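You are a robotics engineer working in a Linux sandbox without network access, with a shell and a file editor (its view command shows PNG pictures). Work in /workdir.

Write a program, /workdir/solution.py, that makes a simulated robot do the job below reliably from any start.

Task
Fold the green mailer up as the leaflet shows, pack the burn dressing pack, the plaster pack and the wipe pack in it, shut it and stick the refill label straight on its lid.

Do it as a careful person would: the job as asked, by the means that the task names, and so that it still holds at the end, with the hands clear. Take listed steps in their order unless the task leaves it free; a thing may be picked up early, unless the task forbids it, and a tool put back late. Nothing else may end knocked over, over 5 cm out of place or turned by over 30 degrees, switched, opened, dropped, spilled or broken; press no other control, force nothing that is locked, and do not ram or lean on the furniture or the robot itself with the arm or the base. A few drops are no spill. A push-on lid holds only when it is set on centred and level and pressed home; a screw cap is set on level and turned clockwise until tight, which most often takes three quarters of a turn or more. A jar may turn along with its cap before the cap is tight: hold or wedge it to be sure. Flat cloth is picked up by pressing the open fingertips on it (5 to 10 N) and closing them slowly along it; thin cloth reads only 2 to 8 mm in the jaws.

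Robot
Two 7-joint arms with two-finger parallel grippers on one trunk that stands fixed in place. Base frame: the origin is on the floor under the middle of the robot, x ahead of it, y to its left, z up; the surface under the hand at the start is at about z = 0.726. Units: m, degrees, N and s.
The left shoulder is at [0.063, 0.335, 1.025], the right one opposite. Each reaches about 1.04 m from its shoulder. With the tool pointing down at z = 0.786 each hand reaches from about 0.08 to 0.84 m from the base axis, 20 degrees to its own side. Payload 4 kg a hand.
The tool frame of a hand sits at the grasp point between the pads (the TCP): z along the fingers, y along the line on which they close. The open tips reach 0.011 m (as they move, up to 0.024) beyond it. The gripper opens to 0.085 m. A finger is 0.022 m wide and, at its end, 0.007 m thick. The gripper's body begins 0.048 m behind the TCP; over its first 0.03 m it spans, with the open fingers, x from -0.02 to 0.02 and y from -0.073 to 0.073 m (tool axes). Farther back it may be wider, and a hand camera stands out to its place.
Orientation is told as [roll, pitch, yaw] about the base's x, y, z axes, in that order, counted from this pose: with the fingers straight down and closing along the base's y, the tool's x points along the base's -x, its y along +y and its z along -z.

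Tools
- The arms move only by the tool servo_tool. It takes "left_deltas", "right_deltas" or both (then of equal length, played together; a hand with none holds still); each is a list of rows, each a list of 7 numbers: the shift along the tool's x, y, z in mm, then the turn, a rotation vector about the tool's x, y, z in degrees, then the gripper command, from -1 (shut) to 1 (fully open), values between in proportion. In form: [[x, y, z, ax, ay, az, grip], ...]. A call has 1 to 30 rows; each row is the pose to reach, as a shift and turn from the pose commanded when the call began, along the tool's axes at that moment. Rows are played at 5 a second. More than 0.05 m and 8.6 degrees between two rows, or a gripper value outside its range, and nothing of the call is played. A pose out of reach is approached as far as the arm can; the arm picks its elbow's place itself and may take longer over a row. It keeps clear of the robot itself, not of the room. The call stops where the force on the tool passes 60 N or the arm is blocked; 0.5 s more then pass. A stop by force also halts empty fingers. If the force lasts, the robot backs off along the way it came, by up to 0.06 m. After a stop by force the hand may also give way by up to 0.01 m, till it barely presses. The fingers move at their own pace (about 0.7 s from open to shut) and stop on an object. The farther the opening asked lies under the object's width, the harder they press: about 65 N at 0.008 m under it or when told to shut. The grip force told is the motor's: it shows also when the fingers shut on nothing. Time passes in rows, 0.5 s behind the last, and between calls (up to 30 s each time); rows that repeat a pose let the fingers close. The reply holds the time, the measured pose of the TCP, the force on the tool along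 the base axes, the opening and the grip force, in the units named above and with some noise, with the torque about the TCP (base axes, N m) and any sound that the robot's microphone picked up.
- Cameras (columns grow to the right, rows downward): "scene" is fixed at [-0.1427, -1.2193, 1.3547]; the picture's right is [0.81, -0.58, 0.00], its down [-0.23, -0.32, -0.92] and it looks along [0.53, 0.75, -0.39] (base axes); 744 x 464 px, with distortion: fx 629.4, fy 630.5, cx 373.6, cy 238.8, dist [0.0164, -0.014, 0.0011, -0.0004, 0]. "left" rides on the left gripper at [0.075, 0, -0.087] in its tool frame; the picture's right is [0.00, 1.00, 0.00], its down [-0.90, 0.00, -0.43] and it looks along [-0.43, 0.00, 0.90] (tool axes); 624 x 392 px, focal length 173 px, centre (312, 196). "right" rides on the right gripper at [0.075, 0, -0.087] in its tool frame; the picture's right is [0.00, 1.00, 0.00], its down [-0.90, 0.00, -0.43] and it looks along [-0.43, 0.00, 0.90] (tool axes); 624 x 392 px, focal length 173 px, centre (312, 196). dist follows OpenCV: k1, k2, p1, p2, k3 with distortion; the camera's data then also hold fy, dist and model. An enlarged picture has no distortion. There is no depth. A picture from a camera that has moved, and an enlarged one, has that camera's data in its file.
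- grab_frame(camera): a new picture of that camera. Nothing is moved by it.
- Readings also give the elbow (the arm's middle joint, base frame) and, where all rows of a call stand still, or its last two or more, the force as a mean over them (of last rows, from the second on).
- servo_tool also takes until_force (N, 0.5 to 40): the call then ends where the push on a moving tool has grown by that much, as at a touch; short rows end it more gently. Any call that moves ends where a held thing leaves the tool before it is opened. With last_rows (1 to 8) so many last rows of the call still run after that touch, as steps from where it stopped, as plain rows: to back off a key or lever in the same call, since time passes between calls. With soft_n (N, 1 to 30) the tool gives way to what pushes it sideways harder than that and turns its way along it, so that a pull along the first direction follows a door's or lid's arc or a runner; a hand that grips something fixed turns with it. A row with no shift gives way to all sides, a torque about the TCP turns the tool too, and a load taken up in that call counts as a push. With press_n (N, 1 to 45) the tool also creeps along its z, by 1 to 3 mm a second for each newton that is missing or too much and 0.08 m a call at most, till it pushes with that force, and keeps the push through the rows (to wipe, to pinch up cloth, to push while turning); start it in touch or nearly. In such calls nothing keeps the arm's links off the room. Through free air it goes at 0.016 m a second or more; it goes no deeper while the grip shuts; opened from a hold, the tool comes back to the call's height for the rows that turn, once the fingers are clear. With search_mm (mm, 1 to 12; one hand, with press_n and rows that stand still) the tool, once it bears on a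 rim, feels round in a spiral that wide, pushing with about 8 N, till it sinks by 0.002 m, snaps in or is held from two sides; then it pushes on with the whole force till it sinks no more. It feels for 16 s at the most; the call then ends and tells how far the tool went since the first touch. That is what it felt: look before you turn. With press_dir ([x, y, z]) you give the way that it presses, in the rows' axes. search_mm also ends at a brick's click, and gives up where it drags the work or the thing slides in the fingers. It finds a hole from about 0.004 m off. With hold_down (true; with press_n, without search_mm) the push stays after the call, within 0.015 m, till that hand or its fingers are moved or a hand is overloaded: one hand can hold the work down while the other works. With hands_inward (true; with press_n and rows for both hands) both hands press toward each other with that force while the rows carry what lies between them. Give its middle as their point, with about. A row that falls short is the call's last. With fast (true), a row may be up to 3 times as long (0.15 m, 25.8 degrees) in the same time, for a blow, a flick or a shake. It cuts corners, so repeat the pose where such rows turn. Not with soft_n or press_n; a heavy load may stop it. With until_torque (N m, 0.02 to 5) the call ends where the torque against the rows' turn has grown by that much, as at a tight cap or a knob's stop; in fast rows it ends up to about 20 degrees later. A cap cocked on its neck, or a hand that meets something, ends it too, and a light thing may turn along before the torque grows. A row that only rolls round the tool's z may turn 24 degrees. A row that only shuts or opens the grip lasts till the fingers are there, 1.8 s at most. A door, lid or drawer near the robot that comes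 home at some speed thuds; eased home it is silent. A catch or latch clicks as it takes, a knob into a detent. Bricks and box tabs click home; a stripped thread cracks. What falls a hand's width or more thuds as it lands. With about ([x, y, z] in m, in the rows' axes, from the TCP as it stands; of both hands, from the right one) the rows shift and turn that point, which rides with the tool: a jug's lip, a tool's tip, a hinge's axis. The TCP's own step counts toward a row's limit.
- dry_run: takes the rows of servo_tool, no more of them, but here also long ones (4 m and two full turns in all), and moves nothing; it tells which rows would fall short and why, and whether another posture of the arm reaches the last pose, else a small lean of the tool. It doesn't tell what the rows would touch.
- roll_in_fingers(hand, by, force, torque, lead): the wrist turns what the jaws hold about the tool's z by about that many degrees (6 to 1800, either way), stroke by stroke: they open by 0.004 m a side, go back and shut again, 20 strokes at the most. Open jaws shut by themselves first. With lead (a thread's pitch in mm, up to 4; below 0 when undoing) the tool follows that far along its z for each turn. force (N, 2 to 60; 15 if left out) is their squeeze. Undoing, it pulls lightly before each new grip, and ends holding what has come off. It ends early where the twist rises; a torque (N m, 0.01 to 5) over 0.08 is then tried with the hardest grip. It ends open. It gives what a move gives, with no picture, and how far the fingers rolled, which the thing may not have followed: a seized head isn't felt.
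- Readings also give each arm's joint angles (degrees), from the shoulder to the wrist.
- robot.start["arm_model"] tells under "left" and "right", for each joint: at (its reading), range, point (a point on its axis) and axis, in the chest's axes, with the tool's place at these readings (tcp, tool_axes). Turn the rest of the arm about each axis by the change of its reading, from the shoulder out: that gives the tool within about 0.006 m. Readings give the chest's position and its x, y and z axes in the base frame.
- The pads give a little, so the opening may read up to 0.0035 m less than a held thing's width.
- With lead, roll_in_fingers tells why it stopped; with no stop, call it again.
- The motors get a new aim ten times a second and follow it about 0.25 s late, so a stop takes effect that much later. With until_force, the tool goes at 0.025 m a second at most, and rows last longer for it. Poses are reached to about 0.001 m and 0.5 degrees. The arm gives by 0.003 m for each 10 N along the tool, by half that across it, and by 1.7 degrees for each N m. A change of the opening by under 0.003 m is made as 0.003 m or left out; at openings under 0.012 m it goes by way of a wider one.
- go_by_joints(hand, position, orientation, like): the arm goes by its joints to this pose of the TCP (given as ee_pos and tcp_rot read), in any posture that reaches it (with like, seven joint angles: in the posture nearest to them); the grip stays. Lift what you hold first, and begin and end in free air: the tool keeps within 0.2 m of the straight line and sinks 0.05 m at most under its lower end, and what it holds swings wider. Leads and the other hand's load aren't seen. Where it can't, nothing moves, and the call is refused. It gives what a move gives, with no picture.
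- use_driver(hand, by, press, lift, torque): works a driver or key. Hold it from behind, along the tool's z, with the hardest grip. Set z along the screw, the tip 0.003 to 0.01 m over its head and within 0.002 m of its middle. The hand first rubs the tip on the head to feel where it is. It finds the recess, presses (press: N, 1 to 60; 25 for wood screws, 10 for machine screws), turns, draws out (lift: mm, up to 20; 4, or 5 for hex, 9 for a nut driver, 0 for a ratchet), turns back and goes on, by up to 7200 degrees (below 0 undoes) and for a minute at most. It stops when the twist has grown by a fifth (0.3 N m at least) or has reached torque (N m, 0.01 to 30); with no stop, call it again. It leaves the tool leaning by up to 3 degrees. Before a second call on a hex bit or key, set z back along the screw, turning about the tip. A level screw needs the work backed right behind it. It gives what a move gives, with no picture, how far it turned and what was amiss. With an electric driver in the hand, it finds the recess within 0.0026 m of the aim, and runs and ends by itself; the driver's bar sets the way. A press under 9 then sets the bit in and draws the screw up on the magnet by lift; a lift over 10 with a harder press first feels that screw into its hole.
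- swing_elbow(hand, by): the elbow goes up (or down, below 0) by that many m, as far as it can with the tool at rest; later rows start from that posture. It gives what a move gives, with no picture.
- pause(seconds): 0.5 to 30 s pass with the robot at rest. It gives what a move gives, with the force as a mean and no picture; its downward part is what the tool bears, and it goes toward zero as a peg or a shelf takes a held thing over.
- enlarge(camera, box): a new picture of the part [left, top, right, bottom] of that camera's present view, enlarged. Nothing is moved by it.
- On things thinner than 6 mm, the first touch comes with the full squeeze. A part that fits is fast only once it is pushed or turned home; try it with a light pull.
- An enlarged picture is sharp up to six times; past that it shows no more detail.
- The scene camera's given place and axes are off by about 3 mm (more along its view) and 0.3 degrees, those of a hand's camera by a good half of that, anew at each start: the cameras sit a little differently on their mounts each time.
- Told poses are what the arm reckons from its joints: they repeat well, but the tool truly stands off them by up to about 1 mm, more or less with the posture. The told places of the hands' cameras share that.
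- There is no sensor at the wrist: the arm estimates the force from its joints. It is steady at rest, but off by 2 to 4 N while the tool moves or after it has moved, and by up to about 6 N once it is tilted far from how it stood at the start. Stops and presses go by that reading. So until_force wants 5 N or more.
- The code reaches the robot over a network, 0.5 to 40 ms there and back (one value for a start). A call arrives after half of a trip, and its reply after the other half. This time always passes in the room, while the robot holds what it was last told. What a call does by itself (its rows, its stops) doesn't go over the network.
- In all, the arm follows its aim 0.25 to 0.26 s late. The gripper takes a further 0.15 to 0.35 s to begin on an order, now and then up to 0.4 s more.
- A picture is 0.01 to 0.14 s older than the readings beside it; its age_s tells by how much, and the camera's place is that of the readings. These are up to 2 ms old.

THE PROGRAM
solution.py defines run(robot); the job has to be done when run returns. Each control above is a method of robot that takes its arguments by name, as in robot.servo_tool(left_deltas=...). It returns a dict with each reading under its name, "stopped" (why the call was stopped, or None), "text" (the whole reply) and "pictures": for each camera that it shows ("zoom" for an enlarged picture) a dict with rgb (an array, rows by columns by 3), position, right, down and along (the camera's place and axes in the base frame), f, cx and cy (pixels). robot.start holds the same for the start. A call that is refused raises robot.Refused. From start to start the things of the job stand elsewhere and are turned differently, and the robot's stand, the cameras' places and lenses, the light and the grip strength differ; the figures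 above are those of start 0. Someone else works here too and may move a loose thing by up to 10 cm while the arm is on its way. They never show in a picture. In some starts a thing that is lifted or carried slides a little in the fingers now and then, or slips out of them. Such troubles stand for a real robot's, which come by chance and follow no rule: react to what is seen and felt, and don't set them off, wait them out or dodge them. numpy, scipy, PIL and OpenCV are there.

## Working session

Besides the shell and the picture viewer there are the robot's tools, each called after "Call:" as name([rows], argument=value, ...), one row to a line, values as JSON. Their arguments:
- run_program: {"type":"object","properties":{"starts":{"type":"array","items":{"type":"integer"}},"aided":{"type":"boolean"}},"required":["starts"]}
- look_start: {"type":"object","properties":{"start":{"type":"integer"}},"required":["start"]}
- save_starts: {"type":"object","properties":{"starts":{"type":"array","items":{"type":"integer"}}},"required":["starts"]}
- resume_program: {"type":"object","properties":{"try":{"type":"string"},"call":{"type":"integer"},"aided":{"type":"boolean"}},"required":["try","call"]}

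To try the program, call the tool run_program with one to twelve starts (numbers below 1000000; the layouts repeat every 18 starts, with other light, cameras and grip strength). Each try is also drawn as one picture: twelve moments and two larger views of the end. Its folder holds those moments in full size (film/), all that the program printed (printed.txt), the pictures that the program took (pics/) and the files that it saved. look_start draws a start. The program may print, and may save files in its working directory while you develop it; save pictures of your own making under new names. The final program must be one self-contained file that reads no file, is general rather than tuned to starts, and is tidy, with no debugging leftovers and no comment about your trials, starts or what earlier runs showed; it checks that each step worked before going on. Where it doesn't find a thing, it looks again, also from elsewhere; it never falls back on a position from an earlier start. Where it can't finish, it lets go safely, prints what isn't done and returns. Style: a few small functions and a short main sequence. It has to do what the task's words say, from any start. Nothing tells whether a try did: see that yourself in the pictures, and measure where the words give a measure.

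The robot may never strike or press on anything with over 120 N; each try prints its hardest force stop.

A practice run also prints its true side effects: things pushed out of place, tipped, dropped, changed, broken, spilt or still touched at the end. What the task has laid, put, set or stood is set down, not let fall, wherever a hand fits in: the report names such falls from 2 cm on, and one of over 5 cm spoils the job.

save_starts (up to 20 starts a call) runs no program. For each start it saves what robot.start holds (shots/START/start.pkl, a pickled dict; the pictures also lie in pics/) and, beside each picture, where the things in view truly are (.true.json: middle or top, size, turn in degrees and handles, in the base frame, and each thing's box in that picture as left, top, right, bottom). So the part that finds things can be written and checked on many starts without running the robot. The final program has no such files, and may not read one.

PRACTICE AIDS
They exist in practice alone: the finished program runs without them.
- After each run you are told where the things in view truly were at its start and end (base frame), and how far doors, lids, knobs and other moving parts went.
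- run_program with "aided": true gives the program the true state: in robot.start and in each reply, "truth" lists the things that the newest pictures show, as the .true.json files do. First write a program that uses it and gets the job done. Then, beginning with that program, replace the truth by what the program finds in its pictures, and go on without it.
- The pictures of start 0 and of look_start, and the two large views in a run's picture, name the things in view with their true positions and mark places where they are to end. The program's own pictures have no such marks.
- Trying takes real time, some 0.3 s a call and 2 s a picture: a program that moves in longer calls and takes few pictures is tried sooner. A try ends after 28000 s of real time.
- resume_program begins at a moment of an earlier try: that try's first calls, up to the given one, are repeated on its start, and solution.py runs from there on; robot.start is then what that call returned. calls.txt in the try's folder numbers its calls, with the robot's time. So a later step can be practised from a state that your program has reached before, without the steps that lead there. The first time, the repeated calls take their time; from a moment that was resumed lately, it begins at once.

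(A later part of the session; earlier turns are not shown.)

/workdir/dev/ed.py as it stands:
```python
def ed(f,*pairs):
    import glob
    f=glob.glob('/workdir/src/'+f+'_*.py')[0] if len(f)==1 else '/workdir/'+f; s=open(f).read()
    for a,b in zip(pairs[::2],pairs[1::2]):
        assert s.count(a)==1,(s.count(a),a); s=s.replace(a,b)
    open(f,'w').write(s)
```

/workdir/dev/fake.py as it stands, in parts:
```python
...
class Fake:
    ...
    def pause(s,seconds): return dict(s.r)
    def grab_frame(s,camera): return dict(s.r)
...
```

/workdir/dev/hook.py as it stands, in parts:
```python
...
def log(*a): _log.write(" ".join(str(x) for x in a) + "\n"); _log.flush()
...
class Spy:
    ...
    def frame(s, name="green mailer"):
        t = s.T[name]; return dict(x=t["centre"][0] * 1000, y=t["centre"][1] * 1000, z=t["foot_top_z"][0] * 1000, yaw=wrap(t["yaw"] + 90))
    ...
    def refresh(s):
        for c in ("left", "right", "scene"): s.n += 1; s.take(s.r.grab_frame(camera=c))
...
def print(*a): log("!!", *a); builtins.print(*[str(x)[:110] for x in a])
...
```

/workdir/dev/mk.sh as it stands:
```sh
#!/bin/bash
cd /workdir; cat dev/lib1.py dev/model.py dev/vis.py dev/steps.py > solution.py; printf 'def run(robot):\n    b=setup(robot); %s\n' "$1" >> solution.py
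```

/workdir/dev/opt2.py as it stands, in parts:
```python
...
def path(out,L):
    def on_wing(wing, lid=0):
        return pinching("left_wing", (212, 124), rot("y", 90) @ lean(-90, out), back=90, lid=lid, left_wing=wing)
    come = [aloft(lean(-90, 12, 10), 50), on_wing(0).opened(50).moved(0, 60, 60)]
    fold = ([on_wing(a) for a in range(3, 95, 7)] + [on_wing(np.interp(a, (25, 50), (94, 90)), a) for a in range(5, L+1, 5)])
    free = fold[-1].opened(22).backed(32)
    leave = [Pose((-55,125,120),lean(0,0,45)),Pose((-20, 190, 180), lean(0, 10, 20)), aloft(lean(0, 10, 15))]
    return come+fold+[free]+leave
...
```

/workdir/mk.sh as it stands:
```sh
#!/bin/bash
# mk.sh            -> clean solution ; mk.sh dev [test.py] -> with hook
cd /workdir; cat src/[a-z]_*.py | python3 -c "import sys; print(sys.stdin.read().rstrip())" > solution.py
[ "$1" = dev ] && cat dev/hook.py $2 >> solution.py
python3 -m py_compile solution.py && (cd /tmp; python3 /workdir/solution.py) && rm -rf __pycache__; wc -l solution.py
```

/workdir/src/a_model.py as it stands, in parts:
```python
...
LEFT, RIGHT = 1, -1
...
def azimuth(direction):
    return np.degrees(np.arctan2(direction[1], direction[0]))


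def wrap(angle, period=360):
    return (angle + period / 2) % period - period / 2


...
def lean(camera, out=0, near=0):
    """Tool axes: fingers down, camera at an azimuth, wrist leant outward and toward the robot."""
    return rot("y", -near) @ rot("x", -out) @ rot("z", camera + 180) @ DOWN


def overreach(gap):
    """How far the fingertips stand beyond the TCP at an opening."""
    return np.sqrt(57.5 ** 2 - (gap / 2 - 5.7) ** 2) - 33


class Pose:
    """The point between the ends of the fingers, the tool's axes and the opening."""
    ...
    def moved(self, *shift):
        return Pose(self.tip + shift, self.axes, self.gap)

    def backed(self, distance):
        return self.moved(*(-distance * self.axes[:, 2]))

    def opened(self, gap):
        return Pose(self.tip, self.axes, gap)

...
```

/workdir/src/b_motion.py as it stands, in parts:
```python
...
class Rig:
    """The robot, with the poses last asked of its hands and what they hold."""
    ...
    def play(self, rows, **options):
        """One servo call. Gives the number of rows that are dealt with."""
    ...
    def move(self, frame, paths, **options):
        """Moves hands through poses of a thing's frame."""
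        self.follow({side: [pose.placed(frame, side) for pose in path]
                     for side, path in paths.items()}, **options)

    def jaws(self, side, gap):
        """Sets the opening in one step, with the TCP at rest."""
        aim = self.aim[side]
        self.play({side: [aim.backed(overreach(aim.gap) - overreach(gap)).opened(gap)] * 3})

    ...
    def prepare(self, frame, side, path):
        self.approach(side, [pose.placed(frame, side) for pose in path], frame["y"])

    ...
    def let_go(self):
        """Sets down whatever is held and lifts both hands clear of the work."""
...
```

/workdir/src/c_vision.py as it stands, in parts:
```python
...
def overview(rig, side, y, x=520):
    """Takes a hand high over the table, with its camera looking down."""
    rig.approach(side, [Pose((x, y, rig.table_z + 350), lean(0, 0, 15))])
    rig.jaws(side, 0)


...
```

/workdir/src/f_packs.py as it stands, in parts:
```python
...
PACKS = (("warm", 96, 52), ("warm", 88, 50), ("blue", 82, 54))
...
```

Call:
run_program(starts=[14,1,2,9], aided=true)

```text
start 14: the program ran to its end; ended at 73 s after 41 calls; force stops 0; side effects: refill plasters broken; refill burn broken; picture: runs/065_start14/film.png
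truly, at the start (base frame, m): green mailer middle [0.652, 0.229, 0.726], turned 149.0 degrees; burn dressing pack middle [0.695, -0.226, 0.737], turned -80.0 degrees; green mailer inside top [0.65, 0.226, 0.728], turned 149.0 degrees; plaster pack middle [0.613, -0.241, 0.737], turned -82.0 degrees; wipe pack middle [0.779, -0.212, 0.737], turned -78.0 degrees; refill label middle [0.598, 0.521, 0.8], turned -70.0 degrees; green mailer right wall top middle [0.506, 0.317, 0.726], turned to 0.0 degrees (shut 90.0, open 0.0); green mailer right inner wall middle [0.474, 0.337, 0.726], turned to 0.0 degrees (shut 90.0, open 0.0); green mailer right outer wall middle [0.538, 0.298, 0.726], turned to 0.0 degrees (shut 90.0, open 0.0); green mailer right front ear middle [0.596, 0.373, 0.726], turned to -0.0 degrees (shut 90.0, open 0.0); green mailer right back ear middle [0.498, 0.211, 0.726], turned to 0.0 degrees (shut 90.0, open 0.0); label feeder middle [0.633, 0.534, 0.762], turned -70.0 degrees; green mailer front wall middle [0.702, 0.311, 0.726], turned to 0.0 degrees (shut 90.0, open 0.0); green mailer back wall middle [0.603, 0.147, 0.726], turned to -0.0 degrees (shut 90.0, open 0.0); green mailer right lid wing middle [0.457, 0.124, 0.726], turned to 0.0 degrees (shut 90.0, open 0.0); green mailer lid middle [0.554, 0.066, 0.726], turned to 0.0 degrees (shut 90.0, open 0.0)
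truly, at the end (base frame, m): green mailer middle [0.652, 0.229, 0.726], turned 149.0 degrees; burn dressing pack middle [0.696, -0.226, 0.737], turned -80.0 degrees; green mailer inside top [0.65, 0.226, 0.728], turned 149.0 degrees; plaster pack middle [0.613, -0.241, 0.737], turned -82.0 degrees; wipe pack middle [0.779, -0.212, 0.737], turned -78.0 degrees; refill label middle [0.598, 0.521, 0.8], turned -70.0 degrees; refill tray middle [0.695, -0.226, 0.732], turned -80.0 degrees; green mailer right wall top middle [0.506, 0.317, 0.726], turned to 0.0 degrees (shut 90.0, open 0.0); green mailer right outer wall middle [0.538, 0.298, 0.726], turned to 0.0 degrees (shut 90.0, open 0.0); green mailer right inner wall middle [0.474, 0.337, 0.726], turned to 0.0 degrees (shut 90.0, open 0.0); green mailer right front ear middle [0.596, 0.373, 0.726], turned to -0.0 degrees (shut 90.0, open 0.0); green mailer right back ear middle [0.498, 0.211, 0.726], turned to 0.0 degrees (shut 90.0, open 0.0); label feeder middle [0.633, 0.534, 0.762], turned -70.0 degrees; green mailer front wall middle [0.702, 0.311, 0.726], turned to 0.0 degrees (shut 90.0, open 0.0); green mailer back wall middle [0.603, 0.147, 0.726], turned to -0.0 degrees (shut 90.0, open 0.0); green mailer right lid wing middle [0.457, 0.124, 0.726], turned to 0.0 degrees (shut 90.0, open 0.0)
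truly, parts that move: green mailer right wall top turns from 90 (shut) to 0 (open) degrees: 0 at the start, 0 to 0 on the way, 0 at the end; green mailer right inner wall turns from 90 (shut) to 0 (open) degrees: 0 at the start, 0 to 0 on the way, 0 at the end; green mailer right outer wall turns from 90 (shut) to 0 (open) degrees: 0 at the start, 0 to 0 on the way, 0 at the end; green mailer right front ear turns from 90 (shut) to 0 (open) degrees: -0 at the start, -0 to -0 on the way, -0 at the end; green mailer right back ear turns from 90 (shut) to 0 (open) degrees: 0 at the start, 0 to 0 on the way, 0 at the end; green mailer front wall turns from 90 (shut) to 0 (open) degrees: 0 at the start, 0 to 0 on the way, 0 at the end; green mailer back wall turns from 90 (shut) to 0 (open) degrees: -0 at the start, -0 to -0 on the way, -0 at the end; green mailer right lid wing turns from 90 (shut) to 0 (open) degrees: 0 at the start, 0 to 0 on the way, 0 at the end

start 1: the program ran to its end; ended at 142 s after 89 calls; force stops 0; side effects: none; picture: runs/065_start1/film.png
truly, at the start (base frame, m): green mailer middle [0.69, -0.058, 0.73], turned 60.0 degrees; burn dressing pack middle [0.617, -0.412, 0.74], turned 53.0 degrees; green mailer inside top [0.687, -0.056, 0.731], turned 60.0 degrees; plaster pack middle [0.683, -0.462, 0.74], turned 51.0 degrees; wipe pack middle [0.549, -0.361, 0.74], turned 55.0 degrees; refill label middle [0.673, 0.366, 0.803], turned -69.0 degrees; green mailer right lid wing middle [0.582, 0.136, 0.73], turned to 0.0 degrees (shut 90.0, open 0.0); green mailer lid middle [0.526, 0.038, 0.73], turned to 0.0 degrees (shut 90.0, open 0.0); green mailer tuck flap middle [0.447, 0.084, 0.73], turned to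 -0.0 degrees (shut 90.0, open 0.0); green mailer right back ear middle [0.67, 0.095, 0.73], turned to 0.0 degrees (shut 90.0, open 0.0); green mailer back wall middle [0.607, -0.01, 0.73], turned to -0.0 degrees (shut 90.0, open 0.0); green mailer left lid wing middle [0.469, -0.059, 0.73], turned to 0.0 degrees (shut 90.0, open 0.0); green mailer right outer wall middle [0.757, 0.057, 0.73], turned to 0.0 degrees (shut 90.0, open 0.0); green mailer left back ear middle [0.547, -0.116, 0.73], turned to 0.0 degrees (shut 90.0, open 0.0); green mailer right wall top middle [0.776, 0.089, 0.73], turned to 0.0 degrees (shut 90.0, open 0.0); green mailer right inner wall middle [0.795, 0.122, 0.73], turned to 0.0 degrees (shut 90.0, open 0.0)
truly, at the end (base frame, m): green mailer middle [0.69, -0.058, 0.73], turned 60.0 degrees; burn dressing pack middle [0.617, -0.412, 0.74], turned 53.0 degrees; green mailer inside top [0.687, -0.056, 0.731], turned 60.0 degrees; plaster pack middle [0.684, -0.462, 0.74], turned 51.0 degrees; wipe pack middle [0.549, -0.361, 0.74], turned 55.0 degrees; refill label middle [0.673, 0.366, 0.803], turned -69.0 degrees; refill tray middle [0.617, -0.412, 0.735], turned 53.0 degrees; green mailer left inner wall middle [0.585, -0.238, 0.73], turned to 0.0 degrees (shut 90.0, open 0.0); green mailer left wall top middle [0.604, -0.206, 0.73], turned to 0.0 degrees (shut 90.0, open 0.0); green mailer left outer wall middle [0.623, -0.173, 0.73], turned to 0.0 degrees (shut 90.0, open 0.0); green mailer left front ear middle [0.71, -0.212, 0.73], turned to -0.0 degrees (shut 90.0, open 0.0); green mailer left back ear middle [0.547, -0.116, 0.73], turned to 0.0 degrees (shut 90.0, open 0.0); green mailer left lid wing middle [0.469, -0.059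, 0.73], turned to 0.0 degrees (shut 90.0, open 0.0); green mailer front wall middle [0.773, -0.106, 0.73], turned to 0.0 degrees (shut 90.0, open 0.0); label feeder middle [0.708, 0.379, 0.766], turned -69.0 degrees; green mailer back wall middle [0.607, -0.01, 0.73], turned to -0.0 degrees (shut 90.0, open 0.0)
truly, parts that move: green mailer right lid wing turns from 90 (shut) to 0 (open) degrees: 0 at the start, 0 to 0 on the way, 0 at the end; green mailer lid turns from 90 (shut) to 0 (open) degrees: 0 at the start, 0 to 0 on the way, 0 at the end; green mailer tuck flap turns from 90 (shut) to 0 (open) degrees: -0 at the start, -0 to -0 on the way, -0 at the end; green mailer right back ear turns from 90 (shut) to 0 (open) degrees: 0 at the start, 0 to 0 on the way, 0 at the end; green mailer back wall turns from 90 (shut) to 0 (open) degrees: -0 at the start, -0 to -0 on the way, -0 at the end; green mailer left lid wing turns from 90 (shut) to 0 (open) degrees: 0 at the start, 0 to 0 on the way, 0 at the end; green mailer right outer wall turns from 90 (shut) to 0 (open) degrees: 0 at the start, 0 to 0 on the way, 0 at the end; green mailer left back ear turns from 90 (shut) to 0 (open) degrees: 0 at the start, 0 to 0 on the way, 0 at the end

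start 2: the program ran to its end; ended at 130 s after 79 calls; force stops 0; side effects: refill wipes broken; picture: runs/065_start2/film.png
truly, at the start (base frame, m): green mailer middle [0.595, -0.08, 0.726], turned -104.0 degrees; burn dressing pack middle [0.626, -0.524, 0.737], turned -140.0 degrees; green mailer inside top [0.599, -0.081, 0.728], turned -104.0 degrees; plaster pack middle [0.573, -0.46, 0.737], turned -142.0 degrees; wipe pack middle [0.681, -0.589, 0.737], turned -138.0 degrees; refill label middle [0.69, 0.258, 0.8], turned -111.0 degrees; refill tray middle [0.626, -0.524, 0.732], turned -140.0 degrees; green mailer front wall middle [0.502, -0.056, 0.726], turned to 0.0 degrees (shut 90.0, open 0.0); green mailer left front ear middle [0.533, 0.062, 0.726], turned to -0.0 degrees (shut 90.0, open 0.0); green mailer right inner wall middle [0.544, -0.281, 0.726], turned to 0.0 degrees (shut 90.0, open 0.0); green mailer right front ear middle [0.473, -0.175, 0.726], turned to -0.0 degrees (shut 90.0, open 0.0); green mailer right wall top middle [0.553, -0.245, 0.726], turned to 0.0 degrees (shut 90.0, open 0.0); green mailer left outer wall middle [0.627, 0.049, 0.726], turned to 0.0 degrees (shut 90.0, open 0.0); green mailer left wall top middle [0.637, 0.086, 0.726], turned to 0.0 degrees (shut 90.0, open 0.0); green mailer right outer wall middle [0.562, -0.209, 0.726], turned to 0.0 degrees (shut 90.0, open 0.0); green mailer right back ear middle [0.657, -0.222, 0.726], turned to 0.0 degrees (shut 90.0, open 0.0)
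truly, at the end (base frame, m): green mailer middle [0.595, -0.08, 0.726], turned -104.0 degrees; burn dressing pack middle [0.627, -0.523, 0.737], turned -140.0 degrees; green mailer inside top [0.599, -0.081, 0.728], turned -104.0 degrees; plaster pack middle [0.575, -0.459, 0.737], turned -142.0 degrees; wipe pack middle [0.681, -0.589, 0.737], turned -138.0 degrees; refill label middle [0.69, 0.258, 0.8], turned -111.0 degrees; refill tray middle [0.627, -0.524, 0.732], turned -140.0 degrees; green mailer right inner wall middle [0.544, -0.281, 0.726], turned to 0.0 degrees (shut 90.0, open 0.0); label feeder middle [0.724, 0.245, 0.762], turned -111.0 degrees; green mailer right lid wing middle [0.752, -0.236, 0.726], turned to 0.0 degrees (shut 90.0, open 0.0); green mailer right wall top middle [0.553, -0.245, 0.726], turned to 0.0 degrees (shut 90.0, open 0.0); green mailer right back ear middle [0.657, -0.222, 0.726], turned to 0.0 degrees (shut 90.0, open 0.0); green mailer right outer wall middle [0.562, -0.209, 0.726], turned to 0.0 degrees (shut 90.0, open 0.0); green mailer left inner wall middle [0.646, 0.122, 0.726], turned to 0.0 degrees (shut 90.0, open 0.0); green mailer left front ear middle [0.533, 0.062, 0.726], turned to -0.0 degrees (shut 90.0, open 0.0); green mailer left wall top middle [0.637, 0.086, 0.726], turned to 0.0 degrees (shut 90.0, open 0.0)
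truly, parts that move: green mailer front wall turns from 90 (shut) to 0 (open) degrees: 0 at the start, 0 to 0 on the way, 0 at the end; green mailer left front ear turns from 90 (shut) to 0 (open) degrees: -0 at the start, -0 to -0 on the way, -0 at the end; green mailer right inner wall turns from 90 (shut) to 0 (open) degrees: 0 at the start, 0 to 0 on the way, 0 at the end; green mailer right front ear turns from 90 (shut) to 0 (open) degrees: -0 at the start, -0 to -0 on the way, -0 at the end; green mailer right wall top turns from 90 (shut) to 0 (open) degrees: 0 at the start, 0 to 0 on the way, 0 at the end; green mailer left outer wall turns from 90 (shut) to 0 (open) degrees: 0 at the start, 0 to 0 on the way, 0 at the end; green mailer left wall top turns from 90 (shut) to 0 (open) degrees: 0 at the start, 0 to 0 on the way, 0 at the end; green mailer right outer wall turns from 90 (shut) to 0 (open) degrees: 0 at the start, 0 to 0 on the way, 0 at the end

start 9: the program ran to its end; ended at 145 s after 89 calls; force stops 0; side effects: none; picture: runs/065_start9/film.png
truly, at the start (base frame, m): green mailer middle [0.557, -0.024, 0.738], turned -107.0 degrees; burn dressing pack middle [0.566, -0.413, 0.749], turned -85.0 degrees; green mailer inside top [0.561, -0.025, 0.74], turned -107.0 degrees; plaster pack middle [0.483, -0.42, 0.749], turned -87.0 degrees; wipe pack middle [0.65, -0.406, 0.749], turned -83.0 degrees; refill label middle [0.522, 0.287, 0.812], turned -80.0 degrees; green mailer front wall middle [0.466, 0.003, 0.738], turned to 0.0 degrees (shut 90.0, open 0.0); green mailer right front ear middle [0.432, -0.115, 0.738], turned to -0.0 degrees (shut 90.0, open 0.0); green mailer left front ear middle [0.502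, 0.12, 0.738], turned to -0.0 degrees (shut 90.0, open 0.0); refill tray middle [0.566, -0.413, 0.744], turned -85.0 degrees; green mailer right outer wall middle [0.519, -0.152, 0.738], turned to 0.0 degrees (shut 90.0, open 0.0); green mailer left outer wall middle [0.596, 0.103, 0.738], turned to 0.0 degrees (shut 90.0, open 0.0); green mailer right inner wall middle [0.498, -0.224, 0.738], turned to 0.0 degrees (shut 90.0, open 0.0); green mailer right wall top middle [0.509, -0.188, 0.738], turned to 0.0 degrees (shut 90.0, open 0.0); green mailer left wall top middle [0.606, 0.139, 0.738], turned to 0.0 degrees (shut 90.0, open 0.0); green mailer back wall middle [0.65, -0.052, 0.738], turned to -0.0 degrees (shut 90.0, open 0.0)
truly, at the end (base frame, m): green mailer middle [0.557, -0.024, 0.738], turned -107.0 degrees; burn dressing pack middle [0.566, -0.413, 0.749], turned -85.0 degrees; green mailer inside top [0.561, -0.025, 0.74], turned -107.0 degrees; plaster pack middle [0.482, -0.418, 0.749], turned -87.0 degrees; wipe pack middle [0.65, -0.406, 0.749], turned -83.0 degrees; refill label middle [0.522, 0.287, 0.812], turned -80.0 degrees; refill tray middle [0.566, -0.413, 0.744], turned -85.0 degrees; green mailer right lid wing middle [0.708, -0.187, 0.738], turned to 0.0 degrees (shut 90.0, open 0.0); green mailer right inner wall middle [0.498, -0.224, 0.738], turned to 0.0 degrees (shut 90.0, open 0.0); green mailer right back ear middle [0.613, -0.169, 0.738], turned to 0.0 degrees (shut 90.0, open 0.0); green mailer right wall top middle [0.509, -0.188, 0.738], turned to 0.0 degrees (shut 90.0, open 0.0); label feeder middle [0.559, 0.294, 0.774], turned -80.0 degrees; green mailer right outer wall middle [0.519, -0.152, 0.738], turned to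 0.0 degrees (shut 90.0, open 0.0); green mailer lid middle [0.74, -0.079, 0.738], turned to -0.0 degrees (shut 90.0, open 0.0); green mailer tuck flap middle [0.827, -0.105, 0.738], turned to -0.0 degrees (shut 90.0, open 0.0); green mailer back wall middle [0.65, -0.052, 0.738], turned to -0.0 degrees (shut 90.0, open 0.0)
truly, parts that move: green mailer front wall turns from 90 (shut) to 0 (open) degrees: 0 at the start, 0 to 0 on the way, 0 at the end; green mailer right front ear turns from 90 (shut) to 0 (open) degrees: -0 at the start, -0 to -0 on the way, -0 at the end; green mailer left front ear turns from 90 (shut) to 0 (open) degrees: -0 at the start, -0 to -0 on the way, -0 at the end; green mailer right outer wall turns from 90 (shut) to 0 (open) degrees: 0 at the start, 0 to 0 on the way, 0 at the end; green mailer left outer wall turns from 90 (shut) to 0 (open) degrees: 0 at the start, 0 to 0 on the way, 0 at the end; green mailer right inner wall turns from 90 (shut) to 0 (open) degrees: 0 at the start, 0 to 0 on the way, 0 at the end; green mailer right wall top turns from 90 (shut) to 0 (open) degrees: 0 at the start, 0 to 0 on the way, 0 at the end; green mailer left wall top turns from 90 (shut) to 0 (open) degrees: 0 at the start, 0 to 0 on the way, 0 at the end
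```

```bash
cd /workdir && for s in 14 1 2 9; do echo "start $s"; grep "^==\|cmd\|^T" runs/065_start$s/log.txt | sed 's/   cmd //; s/ gap /:/; s/ F /=/' | tr '\n' '|' | sed 's/==/\n/g'; echo; done
```

```text
start 14

 burn dressing pack [0.096, 0.052, 0.016] 4.5|0.0:-0.1=0.0 |-0.6:-0.1=0.1 |-1.2:-0.3=2.8 |-1.8:-1.2=1.1 CRACK|
 plaster pack [0.088, 0.05, 0.016] 4.5|0.0:-0.1=0.6 |-0.6:-0.1=0.6 |-1.2:-0.5=3.4 |-1.8:-0.7=5.5 |-2.4:-2.5=0.8 |-3.0:-2.7=2.1 |-3.6:-2.7=0.9 |-4.2:-4.0=0.0 CRACK|
 wipe pack [0.082, 0.054, 0.016] 4.5|T go_by_joints was refused: it found no way there; nothing moved|
start 1

 burn dressing pack [0.096, 0.052, 0.016] 4.5|0.0:0.4=0.0 |-0.6:0.0=1.0 |-1.2:0.0=1.7 |-1.8:-0.4=4.0 |-2.4:-0.4=6.2 |-3.0:-0.4=7.2 |-3.6:-0.4=8.9 |-4.2:-0.4=10.8 |-4.8:-0.4=12.0 |-5.4:-0.4=12.7 |-6.0:-0.8=16.1 |-6.6:-0.8=20.1 |
 plaster pack [0.088, 0.05, 0.016] 4.5|0.0:0.4=0.1 |-0.6:0.0=1.1 |-1.2:0.0=1.9 |-1.8:-0.4=4.4 |-2.4:-0.4=5.9 |-3.0:-0.4=7.5 |-3.6:-0.4=7.9 |-4.2:-0.4=10.6 |-4.8:-0.8=12.5 |-5.4:-0.8=12.3 |-6.0:-0.8=15.6 |-6.6:-0.8=17.9 |
 wipe pack [0.082, 0.054, 0.016] 4.5|0.0:0.0=0.0 |-0.6:0.0=1.5 |-1.2:0.0=1.1 |-1.8:-0.4=3.9 |-2.4:-0.4=4.4 |-3.0:-0.4=7.3 |-3.6:-0.4=7.6 |-4.2:-0.4=11.9 |-4.8:-0.8=13.1 |-5.4:-0.8=13.0 |-6.0:-0.8=15.5 |-6.6:-0.8=19.8 |
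start 2

 burn dressing pack [0.096, 0.052, 0.016] 4.5|0.0:-0.1=0.0 |-0.6:-0.1=3.6 |-1.2:-0.3=6.3 |-1.8:-0.3=7.6 |-2.4:-2.5=0.4 |-3.0:-2.5=3.3 |-3.6:-2.5=6.4 |-4.2:-2.5=7.4 |-4.8:-2.7=13.6 |-5.4:-2.7=15.3 |-6.0:-3.2=22.0 |-6.6:-3.2=25.0 |
 plaster pack [0.088, 0.05, 0.016] 4.5|0.0:-0.1=0.3 |-0.6:-0.1=0.0 |-1.2:-0.5=3.7 |-1.8:-0.5=6.6 |-2.4:-0.5=0.1 |-3.0:-1.2=9.6 |-3.6:-1.6=14.4 |-4.2:-1.6=15.1 |-4.8:-1.6=22.0 |-5.4:-2.0=24.2 |-6.0:-2.0=31.2 |-6.6:-2.0=32.4 |
 wipe pack [0.082, 0.054, 0.016] 4.5|0.0:-0.1=0.1 |-0.6:-0.1=0.4 |-1.2:-0.3=3.8 |-1.8:-0.3=6.2 |-2.4:-1.6=5.4 |-3.0:-1.6=6.5 |-3.6:-3.6=0.0 CRACK|
start 9

 burn dressing pack [0.096, 0.052, 0.016] 4.5|0.0:0.0=0.0 |-0.6:0.0=1.8 |-1.2:0.0=2.0 |-1.8:-0.5=2.4 |-2.4:-0.5=4.8 |-3.0:-0.5=5.8 |-3.6:-0.5=7.8 |-4.2:-0.8=10.9 |-4.8:-0.8=10.8 |-5.4:-0.8=13.6 |-6.0:-0.8=16.1 |-6.6:-0.8=16.7 |
 plaster pack [0.088, 0.05, 0.016] 4.5|0.0:0.4=0.1 |-0.6:-0.1=1.4 |-1.2:-0.1=2.7 |-1.8:-0.1=2.7 |-2.4:-0.4=4.4 |-3.0:-0.4=5.5 |-3.6:-0.4=7.7 |-4.2:-0.7=11.1 |-4.8:-0.7=10.5 |-5.4:-0.7=13.6 |-6.0:-0.7=13.3 |-6.6:-0.7=16.6 |
 wipe pack [0.082, 0.054, 0.016] 4.5|0.0:0.1=0.1 |-0.6:0.1=2.1 |-1.2:-0.4=2.4 |-1.8:-0.4=2.7 |-2.4:-0.4=5.0 |-3.0:-0.4=5.4 |-3.6:-0.9=7.6 |-4.2:-0.9=8.8 |-4.8:-0.9=10.8 |-5.4:-0.9=13.1 |-6.0:-0.9=13.7 |-6.6:-1.2=16.9 |
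```

```bash
cd /workdir && sed -n 1,75p runs/065_start2/log.txt | cut -c1-200 | sed 's/box\[[^]]*\]//'; grep -n "" runs/065_start2/calls.txt | sed -n 12,20p | cut -c1-250
```

```text
4 overview/approach:361 t7 L[-172,380,350]F[-1,1,-1]g85.1/0 q[24,10,30,92,-6,65,6]  
5 overview/jaws:336 t10 L[-169,381,337]F[-1,1,-1]g0.0/68  
== burn dressing pack [0.096, 0.052, 0.016] 4.5
6 prepare/approach:361 t21 R[138,-424,145]F[2,-1,-1]g85.1/0 q[-44,45,-26,80,-3,49,68]  
7 run/test:1387 t22 R[138,-423,16]F[1,-2,0]g73.9/0  
8 test/jaws:336 t24 R[138,-422,12]F[2,0,-1]g59.2/0  
9 test/jaws:336 t25 R[138,-422,10]F[2,0,0]g51.9/0   dressing[626,-523,737,-140,0]
   cmd 0.0 gap -0.1 F 0.0 
10 test/jaws:336 t27 R[138,-422,12]F[2,0,0]g58.1/0  
11 test/jaws:336 t28 R[138,-422,10]F[2,0,0]g51.9/4  
   cmd -0.6 gap -0.1 F 3.6 
12 test/jaws:336 t30 R[138,-422,12]F[2,0,-1]g57.6/0  
13 test/jaws:336 t31 R[138,-422,11]F[2,0,0]g51.7/6  
   cmd -1.2 gap -0.3 F 6.3 
14 test/jaws:336 t32 R[138,-422,12]F[2,0,0]g57.2/0  
15 test/jaws:336 t34 R[138,-422,11]F[2,0,0]g51.7/8  
   cmd -1.8 gap -0.3 F 7.6 
16 test/jaws:336 t35 R[138,-422,12]F[2,0,-1]g57.2/0  
17 test/jaws:336 t37 R[139,-422,10]F[1,-1,-1]g49.5/0   dressing[627,-523,737,-140,0]
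   cmd -2.4 gap -2.5 F 0.4 
18 test/jaws:336 t39 R[138,-422,11]F[1,-1,0]g56.1/0  
19 test/jaws:336 t40 R[139,-422,10]F[1,-1,0]g49.5/3  
   cmd -3.0 gap -2.5 F 3.3 
20 test/jaws:336 t42 R[138,-422,11]F[1,-1,0]g55.2/0  
21 test/jaws:336 t43 R[139,-422,10]F[1,-1,0]g49.5/6  
   cmd -3.6 gap -2.5 F 6.4 
22 test/jaws:336 t45 R[138,-422,11]F[1,-1,0]g55.2/0  
23 test/jaws:336 t46 R[139,-422,10]F[1,-1,0]g49.5/7  
   cmd -4.2 gap -2.5 F 7.4 
24 test/jaws:336 t47 R[139,-422,11]F[1,-1,0]g53.9/0  
25 test/jaws:336 t49 R[139,-422,10]F[1,-1,0]g49.3/14  
   cmd -4.8 gap -2.7 F 13.6 
26 test/jaws:336 t50 R[139,-422,11]F[1,-1,0]g53.7/0  
27 test/jaws:336 t52 R[139,-422,11]F[1,-1,0]g49.3/15  
   cmd -5.4 gap -2.7 F 15.3 
28 test/jaws:336 t53 R[139,-422,10]F[2,0,-1]g53.7/0  
29 test/jaws:336 t55 R[138,-422,10]F[1,0,0]g48.8/22   dressing[627,-522,737,-140,0]
   cmd -6.0 gap -3.2 F 22.0 
30 test/jaws:336 t56 R[138,-422,10]F[0,-1,0]g51.9/0   dressing[627,-523,737,-140,0]
31 test/jaws:336 t58 R[138,-422,10]F[0,-1,0]g48.8/25  
   cmd -6.6 gap -3.2 F 25.0 
32 test/jaws:336 t60 R[137,-423,15]F[0,-1,0]g70.0/0  
33 run/test:1391 t61 R[137,-423,146]F[1,0,-1]g73.9/0  
== plaster pack [0.088, 0.05, 0.016] 4.5
34 prepare/approach:361 t63 R[70,-373,146]F[1,-2,0]g73.9/0 q[-30,33,-6,98,-25,41,81]  
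35 run/test:1387 t64 R[70,-374,15]F[1,1,-1]g73.9/0  
36 test/jaws:336 t66 R[71,-373,11]F[1,0,-1]g56.8/0  
37 test/jaws:336 t67 R[72,-373,10]F[1,0,-1]g49.9/0  
   cmd 0.0 gap -0.1 F 0.3 
38 test/jaws:336 t69 R[71,-373,11]F[1,0,-1]g56.8/0  
39 test/jaws:336 t70 R[72,-373,10]F[1,0,-1]g49.9/0  
   cmd -0.6 gap -0.1 F 0.0 
40 test/jaws:336 t71 R[72,-373,11]F[1,0,-1]g56.1/0  
41 test/jaws:336 t73 R[72,-373,10]F[1,0,-1]g49.5/4  
   cmd -1.2 gap -0.5 F 3.7 
42 test/jaws:336 t74 R[72,-373,11]F[1,0,-1]g55.7/0  
43 test/jaws:336 t76 R[72,-373,10]F[1,0,-1]g49.5/7  
   cmd -1.8 gap -0.5 F 6.6 
44 test/jaws:336 t78 R[72,-373,11]F[1,0,-1]g55.2/0  
45 test/jaws:336 t80 R[72,-373,10]F[1,-1,0]g49.5/0   plaster[574,-460,737,-142,0]
   cmd -2.4 gap -0.5 F 0.1 
46 test/jaws:336 t81 R[71,-373,10]F[0,0,-1]g53.9/0   plaster[573,-460,737,-142,0]
47 test/jaws:336 t82 R[71,-373,10]F[1,0,-1]g48.8/10   plaster[573,-459,737,-142,0]
   cmd -3.0 gap -1.2 F 9.6 
48 test/jaws:336 t83 R[72,-373,11]F[0,0,0]g53.2/0   plaster[574,-459,737,-142,0]
49 test/jaws:336 t85 R[72,-372,10]F[1,0,1]g48.4/14  
   cmd -3.6 gap -1.6 F 14.4 
50 test/jaws:336 t86 R[72,-373,11]F[0,0,0]g52.8/0  
51 test/jaws:336 t88 R[72,-373,10]F[0,0,1]g48.4/15  
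   cmd -4.2 gap -1.6 F 15.1 
52 test/jaws:336 t89 R[72,-373,11]F[0,0,0]g52.8/0  
53 test/jaws:336 t90 R[72,-373,10]F[0,0,0]g48.4/22  
   cmd -4.8 gap -1.6 F 22.0 
54 test/jaws:336 t92 R[72,-373,11]F[0,0,0]g51.3/0  
55 test/jaws:336 t94 R[72,-373,9]F[0,0,0]g48.0/24   plaster[575,-459,737,-142,0]
12:12 29.5 s servo_tool
13:13 30.8 s servo_tool
14:14 32.3 s servo_tool
15:15 33.8 s servo_tool
16:16 35.3 s servo_tool
17:17 37.4 s servo_tool
18:18 38.7 s servo_tool
19:19 40.2 s servo_tool
20:20 41.7 s servo_tool
```

```bash
cd /workdir && cat > dev/gl.py <<'E'
import sys,re,glob
for d in sorted(glob.glob(f'/workdir/runs/{int(sys.argv[1]):03d}_*')):
    T={int(l.split()[0]):float(l.split()[1]) for l in open(d+'/calls.txt') if l[0].isdigit()}
    print(d[-8:],end=''); n=0
    for l in open(d+'/log.txt'):
        if l[0].isdigit(): n=int(l.split()[0])
        if l.startswith('=='): print('\n  ',l.split()[1],end=' ')
        if l.startswith('T '): print(l.strip(),end=' ')
        if 'cmd' in l:
            w=l.split(); print(f"{w[1]}:{w[3]}={w[5]}({T[n]-T[n-1]:.1f}){''.join(w[6:])}",end=' ')
    print()
E
python3 dev/gl.py 65; sed -n 305,310p runs/064_start14/calls.txt
```

```text
5_start1
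   burn 0.0:0.4=0.0(1.5) -0.6:0.0=1.0(1.5) -1.2:0.0=1.7(1.3) -1.8:-0.4=4.0(2.2) -2.4:-0.4=6.2(1.5) -3.0:-0.4=7.2(1.7) -3.6:-0.4=8.9(1.5) -4.2:-0.4=10.8(1.7) -4.8:-0.4=12.0(1.6) -5.4:-0.4=12.7(1.7) -6.0:-0.8=16.1(1.5) -6.6:-0.8=20.1(2.0) 
   plaster 0.0:0.4=0.1(1.5) -0.6:0.0=1.1(1.5) -1.2:0.0=1.9(1.6) -1.8:-0.4=4.4(2.2) -2.4:-0.4=5.9(1.5) -3.0:-0.4=7.5(1.8) -3.6:-0.4=7.9(1.5) -4.2:-0.4=10.6(1.7) -4.8:-0.8=12.5(1.8) -5.4:-0.8=12.3(2.0) -6.0:-0.8=15.6(1.7) -6.6:-0.8=17.9(1.5) 
   wipe 0.0:0.0=0.0(1.5) -0.6:0.0=1.5(1.5) -1.2:0.0=1.1(1.3) -1.8:-0.4=3.9(1.8) -2.4:-0.4=4.4(1.3) -3.0:-0.4=7.3(1.8) -3.6:-0.4=7.6(1.5) -4.2:-0.4=11.9(1.7) -4.8:-0.8=13.1(1.8) -5.4:-0.8=13.0(2.0) -6.0:-0.8=15.5(1.7) -6.6:-0.8=19.8(2.2) 
_start14
   burn 0.0:-0.1=0.0(1.5) -0.6:-0.1=0.1(1.3) -1.2:-0.3=2.8(1.5) -1.8:-1.2=1.1(1.8)CRACK 
   plaster 0.0:-0.1=0.6(1.5) -0.6:-0.1=0.6(1.5) -1.2:-0.5=3.4(1.5) -1.8:-0.7=5.5(1.5) -2.4:-2.5=0.8(1.8) -3.0:-2.7=2.1(1.5) -3.6:-2.7=0.9(1.5) -4.2:-4.0=0.0(1.8)CRACK 
   wipe T go_by_joints was refused: it found no way there; nothing moved 
5_start2
   burn 0.0:-0.1=0.0(1.5) -0.6:-0.1=3.6(1.3) -1.2:-0.3=6.3(1.3) -1.8:-0.3=7.6(1.5) -2.4:-2.5=0.4(2.1) -3.0:-2.5=3.3(1.5) -3.6:-2.5=6.4(1.5) -4.2:-2.5=7.4(1.3) -4.8:-2.7=13.6(1.5) -5.4:-2.7=15.3(1.6) -6.0:-3.2=22.0(1.5) -6.6:-3.2=25.0(1.5) 
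   plaster 0.0:-0.1=0.3(1.5) -0.6:-0.1=0.0(1.3) -1.2:-0.5=3.7(1.5) -1.8:-0.5=6.6(1.8) -2.4:-0.5=0.1(1.9) -3.0:-1.2=9.6(1.3) -3.6:-1.6=14.4(1.5) -4.2:-1.6=15.1(1.5) -4.8:-1.6=22.0(1.3) -5.4:-2.0=24.2(1.5) -6.0:-2.0=31.2(1.5) -6.6:-2.0=32.4(1.6) 
   wipe 0.0:-0.1=0.1(1.5) -0.6:-0.1=0.4(1.5) -1.2:-0.3=3.8(1.5) -1.8:-0.3=6.2(1.6) -2.4:-1.6=5.4(2.2) -3.0:-1.6=6.5(1.3) -3.6:-3.6=0.0(1.9)CRACK 
5_start9
   burn 0.0:0.0=0.0(1.5) -0.6:0.0=1.8(1.3) -1.2:0.0=2.0(1.3) -1.8:-0.5=2.4(1.5) -2.4:-0.5=4.8(1.5) -3.0:-0.5=5.8(1.6) -3.6:-0.5=7.8(1.5) -4.2:-0.8=10.9(1.5) -4.8:-0.8=10.8(1.5) -5.4:-0.8=13.6(1.3) -6.0:-0.8=16.1(1.5) -6.6:-0.8=16.7(1.5) 
   plaster 0.0:0.4=0.1(1.5) -0.6:-0.1=1.4(1.5) -1.2:-0.1=2.7(1.5) -1.8:-0.1=2.7(1.3) -2.4:-0.4=4.4(1.7) -3.0:-0.4=5.5(1.8) -3.6:-0.4=7.7(1.3) -4.2:-0.7=11.1(1.3) -4.8:-0.7=10.5(1.5) -5.4:-0.7=13.6(1.5) -6.0:-0.7=13.3(1.5) -6.6:-0.7=16.6(1.5) 
   wipe 0.0:0.1=0.1(1.5) -0.6:0.1=2.1(1.5) -1.2:-0.4=2.4(1.3) -1.8:-0.4=2.7(1.5) -2.4:-0.4=5.0(1.6) -3.0:-0.4=5.4(1.5) -3.6:-0.9=7.6(1.5) -4.2:-0.9=8.8(1.3) -4.8:-0.9=10.8(1.5) -5.4:-0.9=13.1(1.5) -6.0:-0.9=13.7(1.5) -6.6:-1.2=16.9(1.5) 
305 627.6 s servo_tool
306 629.1 s servo_tool
307 630.4 s servo_tool
308 632.3 s servo_tool
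309 633.8 s servo_tool
310 635.1 s servo_tool
```

```bash
cd /workdir && cat > dev/x3.py <<'E'

def test(robot):
    rig = Rig(robot); spy.refresh()
    rig.table_z = spy.frame()["z"] - .5
    overview(rig, LEFT, 330)
    for number, name in enumerate(("burn dressing pack", "plaster pack", "wipe pack")):
        p = spy.frame(name); out = azimuth((p["x"] - 63, p["y"] + 335)) + 20
        pack = dict(p, yaw=out + wrap(p["yaw"] + 90 - out, 180)); w = PACKS[number][2]
        log("==", name, spy.T[name].get("size"), p["z"] - rig.table_z)
        def at(u, v, h, gap=74): return Pose((u, v, h + 11.5), lean(0, 0, 22), gap)
        try:
            rig.prepare(pack, RIGHT, [at(0, 0, h) for h in (100, 0)])
            rig.move(pack, {RIGHT: [at(0, 0, 25), at(0, 0, 0)]})
            rig.jaws(RIGHT, w)
            for gap in np.arange(w - .6, w - 5, -0.6):
                rig.jaws(RIGHT, gap + (7, 7, 3.3)[number]); a = rig.aim[RIGHT]; t0 = rig.reply["time"]
                rig.play({RIGHT: [a.backed(overreach(a.gap) - overreach(gap)).opened(gap).moved(0, 0, (1.5, 0, 0)[number] * (-1) ** round((w - gap) / .6))]})
                o = []; cr = "crack" in rig.reply["text"]; r = rig.reply
                for k in range(9):
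                    o.append(f"{r['time'] - t0:.2f}:{r['right_finger_gap'] * 1000 - w:.1f}={r['right_grasp_force']}")
                    time.sleep(.1); r = robot.r.grab_frame(camera="right"); spy.n += 1; cr |= "crack" in r["text"]
                log("   CMD", round(gap - w, 1), *o, "CRACK" * cr)
                if cr: break
            rig.jaws(RIGHT, 70); rig.move(pack, {RIGHT: [at(0, 0, 100)]})
        except Trouble as t: log("T", t); rig.let_go()
E
./mk.sh dev dev/x3.py
```

```text
1399 solution.py
```

Call:
run_program(starts=[2], aided=true)

```text
start 2: the program ran to its end; ended at 27 s after 11 calls; force stops 0; side effects: refill burn is still touched; picture: runs/066_start2/film.png
truly, at the start (base frame, m): green mailer middle [0.595, -0.08, 0.726], turned -104.0 degrees; burn dressing pack middle [0.626, -0.524, 0.737], turned -140.0 degrees; green mailer inside top [0.599, -0.081, 0.728], turned -104.0 degrees; plaster pack middle [0.573, -0.46, 0.737], turned -142.0 degrees; wipe pack middle [0.681, -0.589, 0.737], turned -138.0 degrees; refill label middle [0.69, 0.258, 0.8], turned -111.0 degrees; refill tray middle [0.626, -0.524, 0.732], turned -140.0 degrees; green mailer front wall middle [0.502, -0.056, 0.726], turned to 0.0 degrees (shut 90.0, open 0.0); green mailer left front ear middle [0.533, 0.062, 0.726], turned to -0.0 degrees (shut 90.0, open 0.0); green mailer right inner wall middle [0.544, -0.281, 0.726], turned to 0.0 degrees (shut 90.0, open 0.0); green mailer right front ear middle [0.473, -0.175, 0.726], turned to -0.0 degrees (shut 90.0, open 0.0); green mailer right wall top middle [0.553, -0.245, 0.726], turned to 0.0 degrees (shut 90.0, open 0.0); green mailer left outer wall middle [0.627, 0.049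, 0.726], turned to 0.0 degrees (shut 90.0, open 0.0); green mailer left wall top middle [0.637, 0.086, 0.726], turned to 0.0 degrees (shut 90.0, open 0.0); green mailer right outer wall middle [0.562, -0.209, 0.726], turned to 0.0 degrees (shut 90.0, open 0.0); green mailer right back ear middle [0.657, -0.222, 0.726], turned to 0.0 degrees (shut 90.0, open 0.0)
truly, at the end (base frame, m): green mailer middle [0.595, -0.08, 0.726], turned -104.0 degrees; burn dressing pack middle [0.626, -0.524, 0.737], turned -140.0 degrees; green mailer inside top [0.599, -0.081, 0.728], turned -104.0 degrees; plaster pack middle [0.573, -0.46, 0.737], turned -142.0 degrees; wipe pack middle [0.681, -0.589, 0.737], turned -138.0 degrees; refill label middle [0.69, 0.258, 0.8], turned -111.0 degrees; refill tray middle [0.626, -0.524, 0.732], turned -140.0 degrees; green mailer right inner wall middle [0.544, -0.281, 0.726], turned to 0.0 degrees (shut 90.0, open 0.0); green mailer right wall top middle [0.553, -0.245, 0.726], turned to 0.0 degrees (shut 90.0, open 0.0); green mailer right back ear middle [0.657, -0.222, 0.726], turned to 0.0 degrees (shut 90.0, open 0.0); green mailer right lid wing middle [0.752, -0.236, 0.726], turned to 0.0 degrees (shut 90.0, open 0.0); green mailer right outer wall middle [0.562, -0.209, 0.726], turned to 0.0 degrees (shut 90.0, open 0.0); green mailer right front ear middle [0.473, -0.175, 0.726], turned to -0.0 degrees (shut 90.0, open 0.0); label feeder middle [0.724, 0.245, 0.762], turned -111.0 degrees; green mailer back wall middle [0.688, -0.103, 0.726], turned to -0.0 degrees (shut 90.0, open 0.0); green mailer lid middle [0.779, -0.126, 0.726], turned to 0.0 degrees (shut 90.0, open 0.0)
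truly, parts that move: green mailer front wall turns from 90 (shut) to 0 (open) degrees: 0 at the start, 0 to 0 on the way, 0 at the end; green mailer left front ear turns from 90 (shut) to 0 (open) degrees: -0 at the start, -0 to -0 on the way, -0 at the end; green mailer right inner wall turns from 90 (shut) to 0 (open) degrees: 0 at the start, 0 to 0 on the way, 0 at the end; green mailer right front ear turns from 90 (shut) to 0 (open) degrees: -0 at the start, -0 to -0 on the way, -0 at the end; green mailer right wall top turns from 90 (shut) to 0 (open) degrees: 0 at the start, 0 to 0 on the way, 0 at the end; green mailer left outer wall turns from 90 (shut) to 0 (open) degrees: 0 at the start, 0 to 0 on the way, 0 at the end; green mailer left wall top turns from 90 (shut) to 0 (open) degrees: 0 at the start, 0 to 0 on the way, 0 at the end; green mailer right outer wall turns from 90 (shut) to 0 (open) degrees: 0 at the start, 0 to 0 on the way, 0 at the end
EXC KeyError: 'time'
```

```bash
cd /workdir && grep "^==\|CMD\|^T\|Error" runs/066_start2/log.txt
```

```text
== burn dressing pack [0.096, 0.052, 0.016] 4.5
Traceback (most recent call last):
KeyError: 'time'
```

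```bash
cd /workdir && python3 - <<'E'
import sys; sys.path.insert(0,'dev')
from ed import ed
ed('dev/x3.py','for k in range(9):','for k in range(4):','time.sleep(.1); r = robot.r.grab_frame(camera="right"); spy.n += 1;','r = robot.r.pause(seconds=.5); spy.n += 1;')
E
./mk.sh dev dev/x3.py
```

```text
1399 solution.py
```

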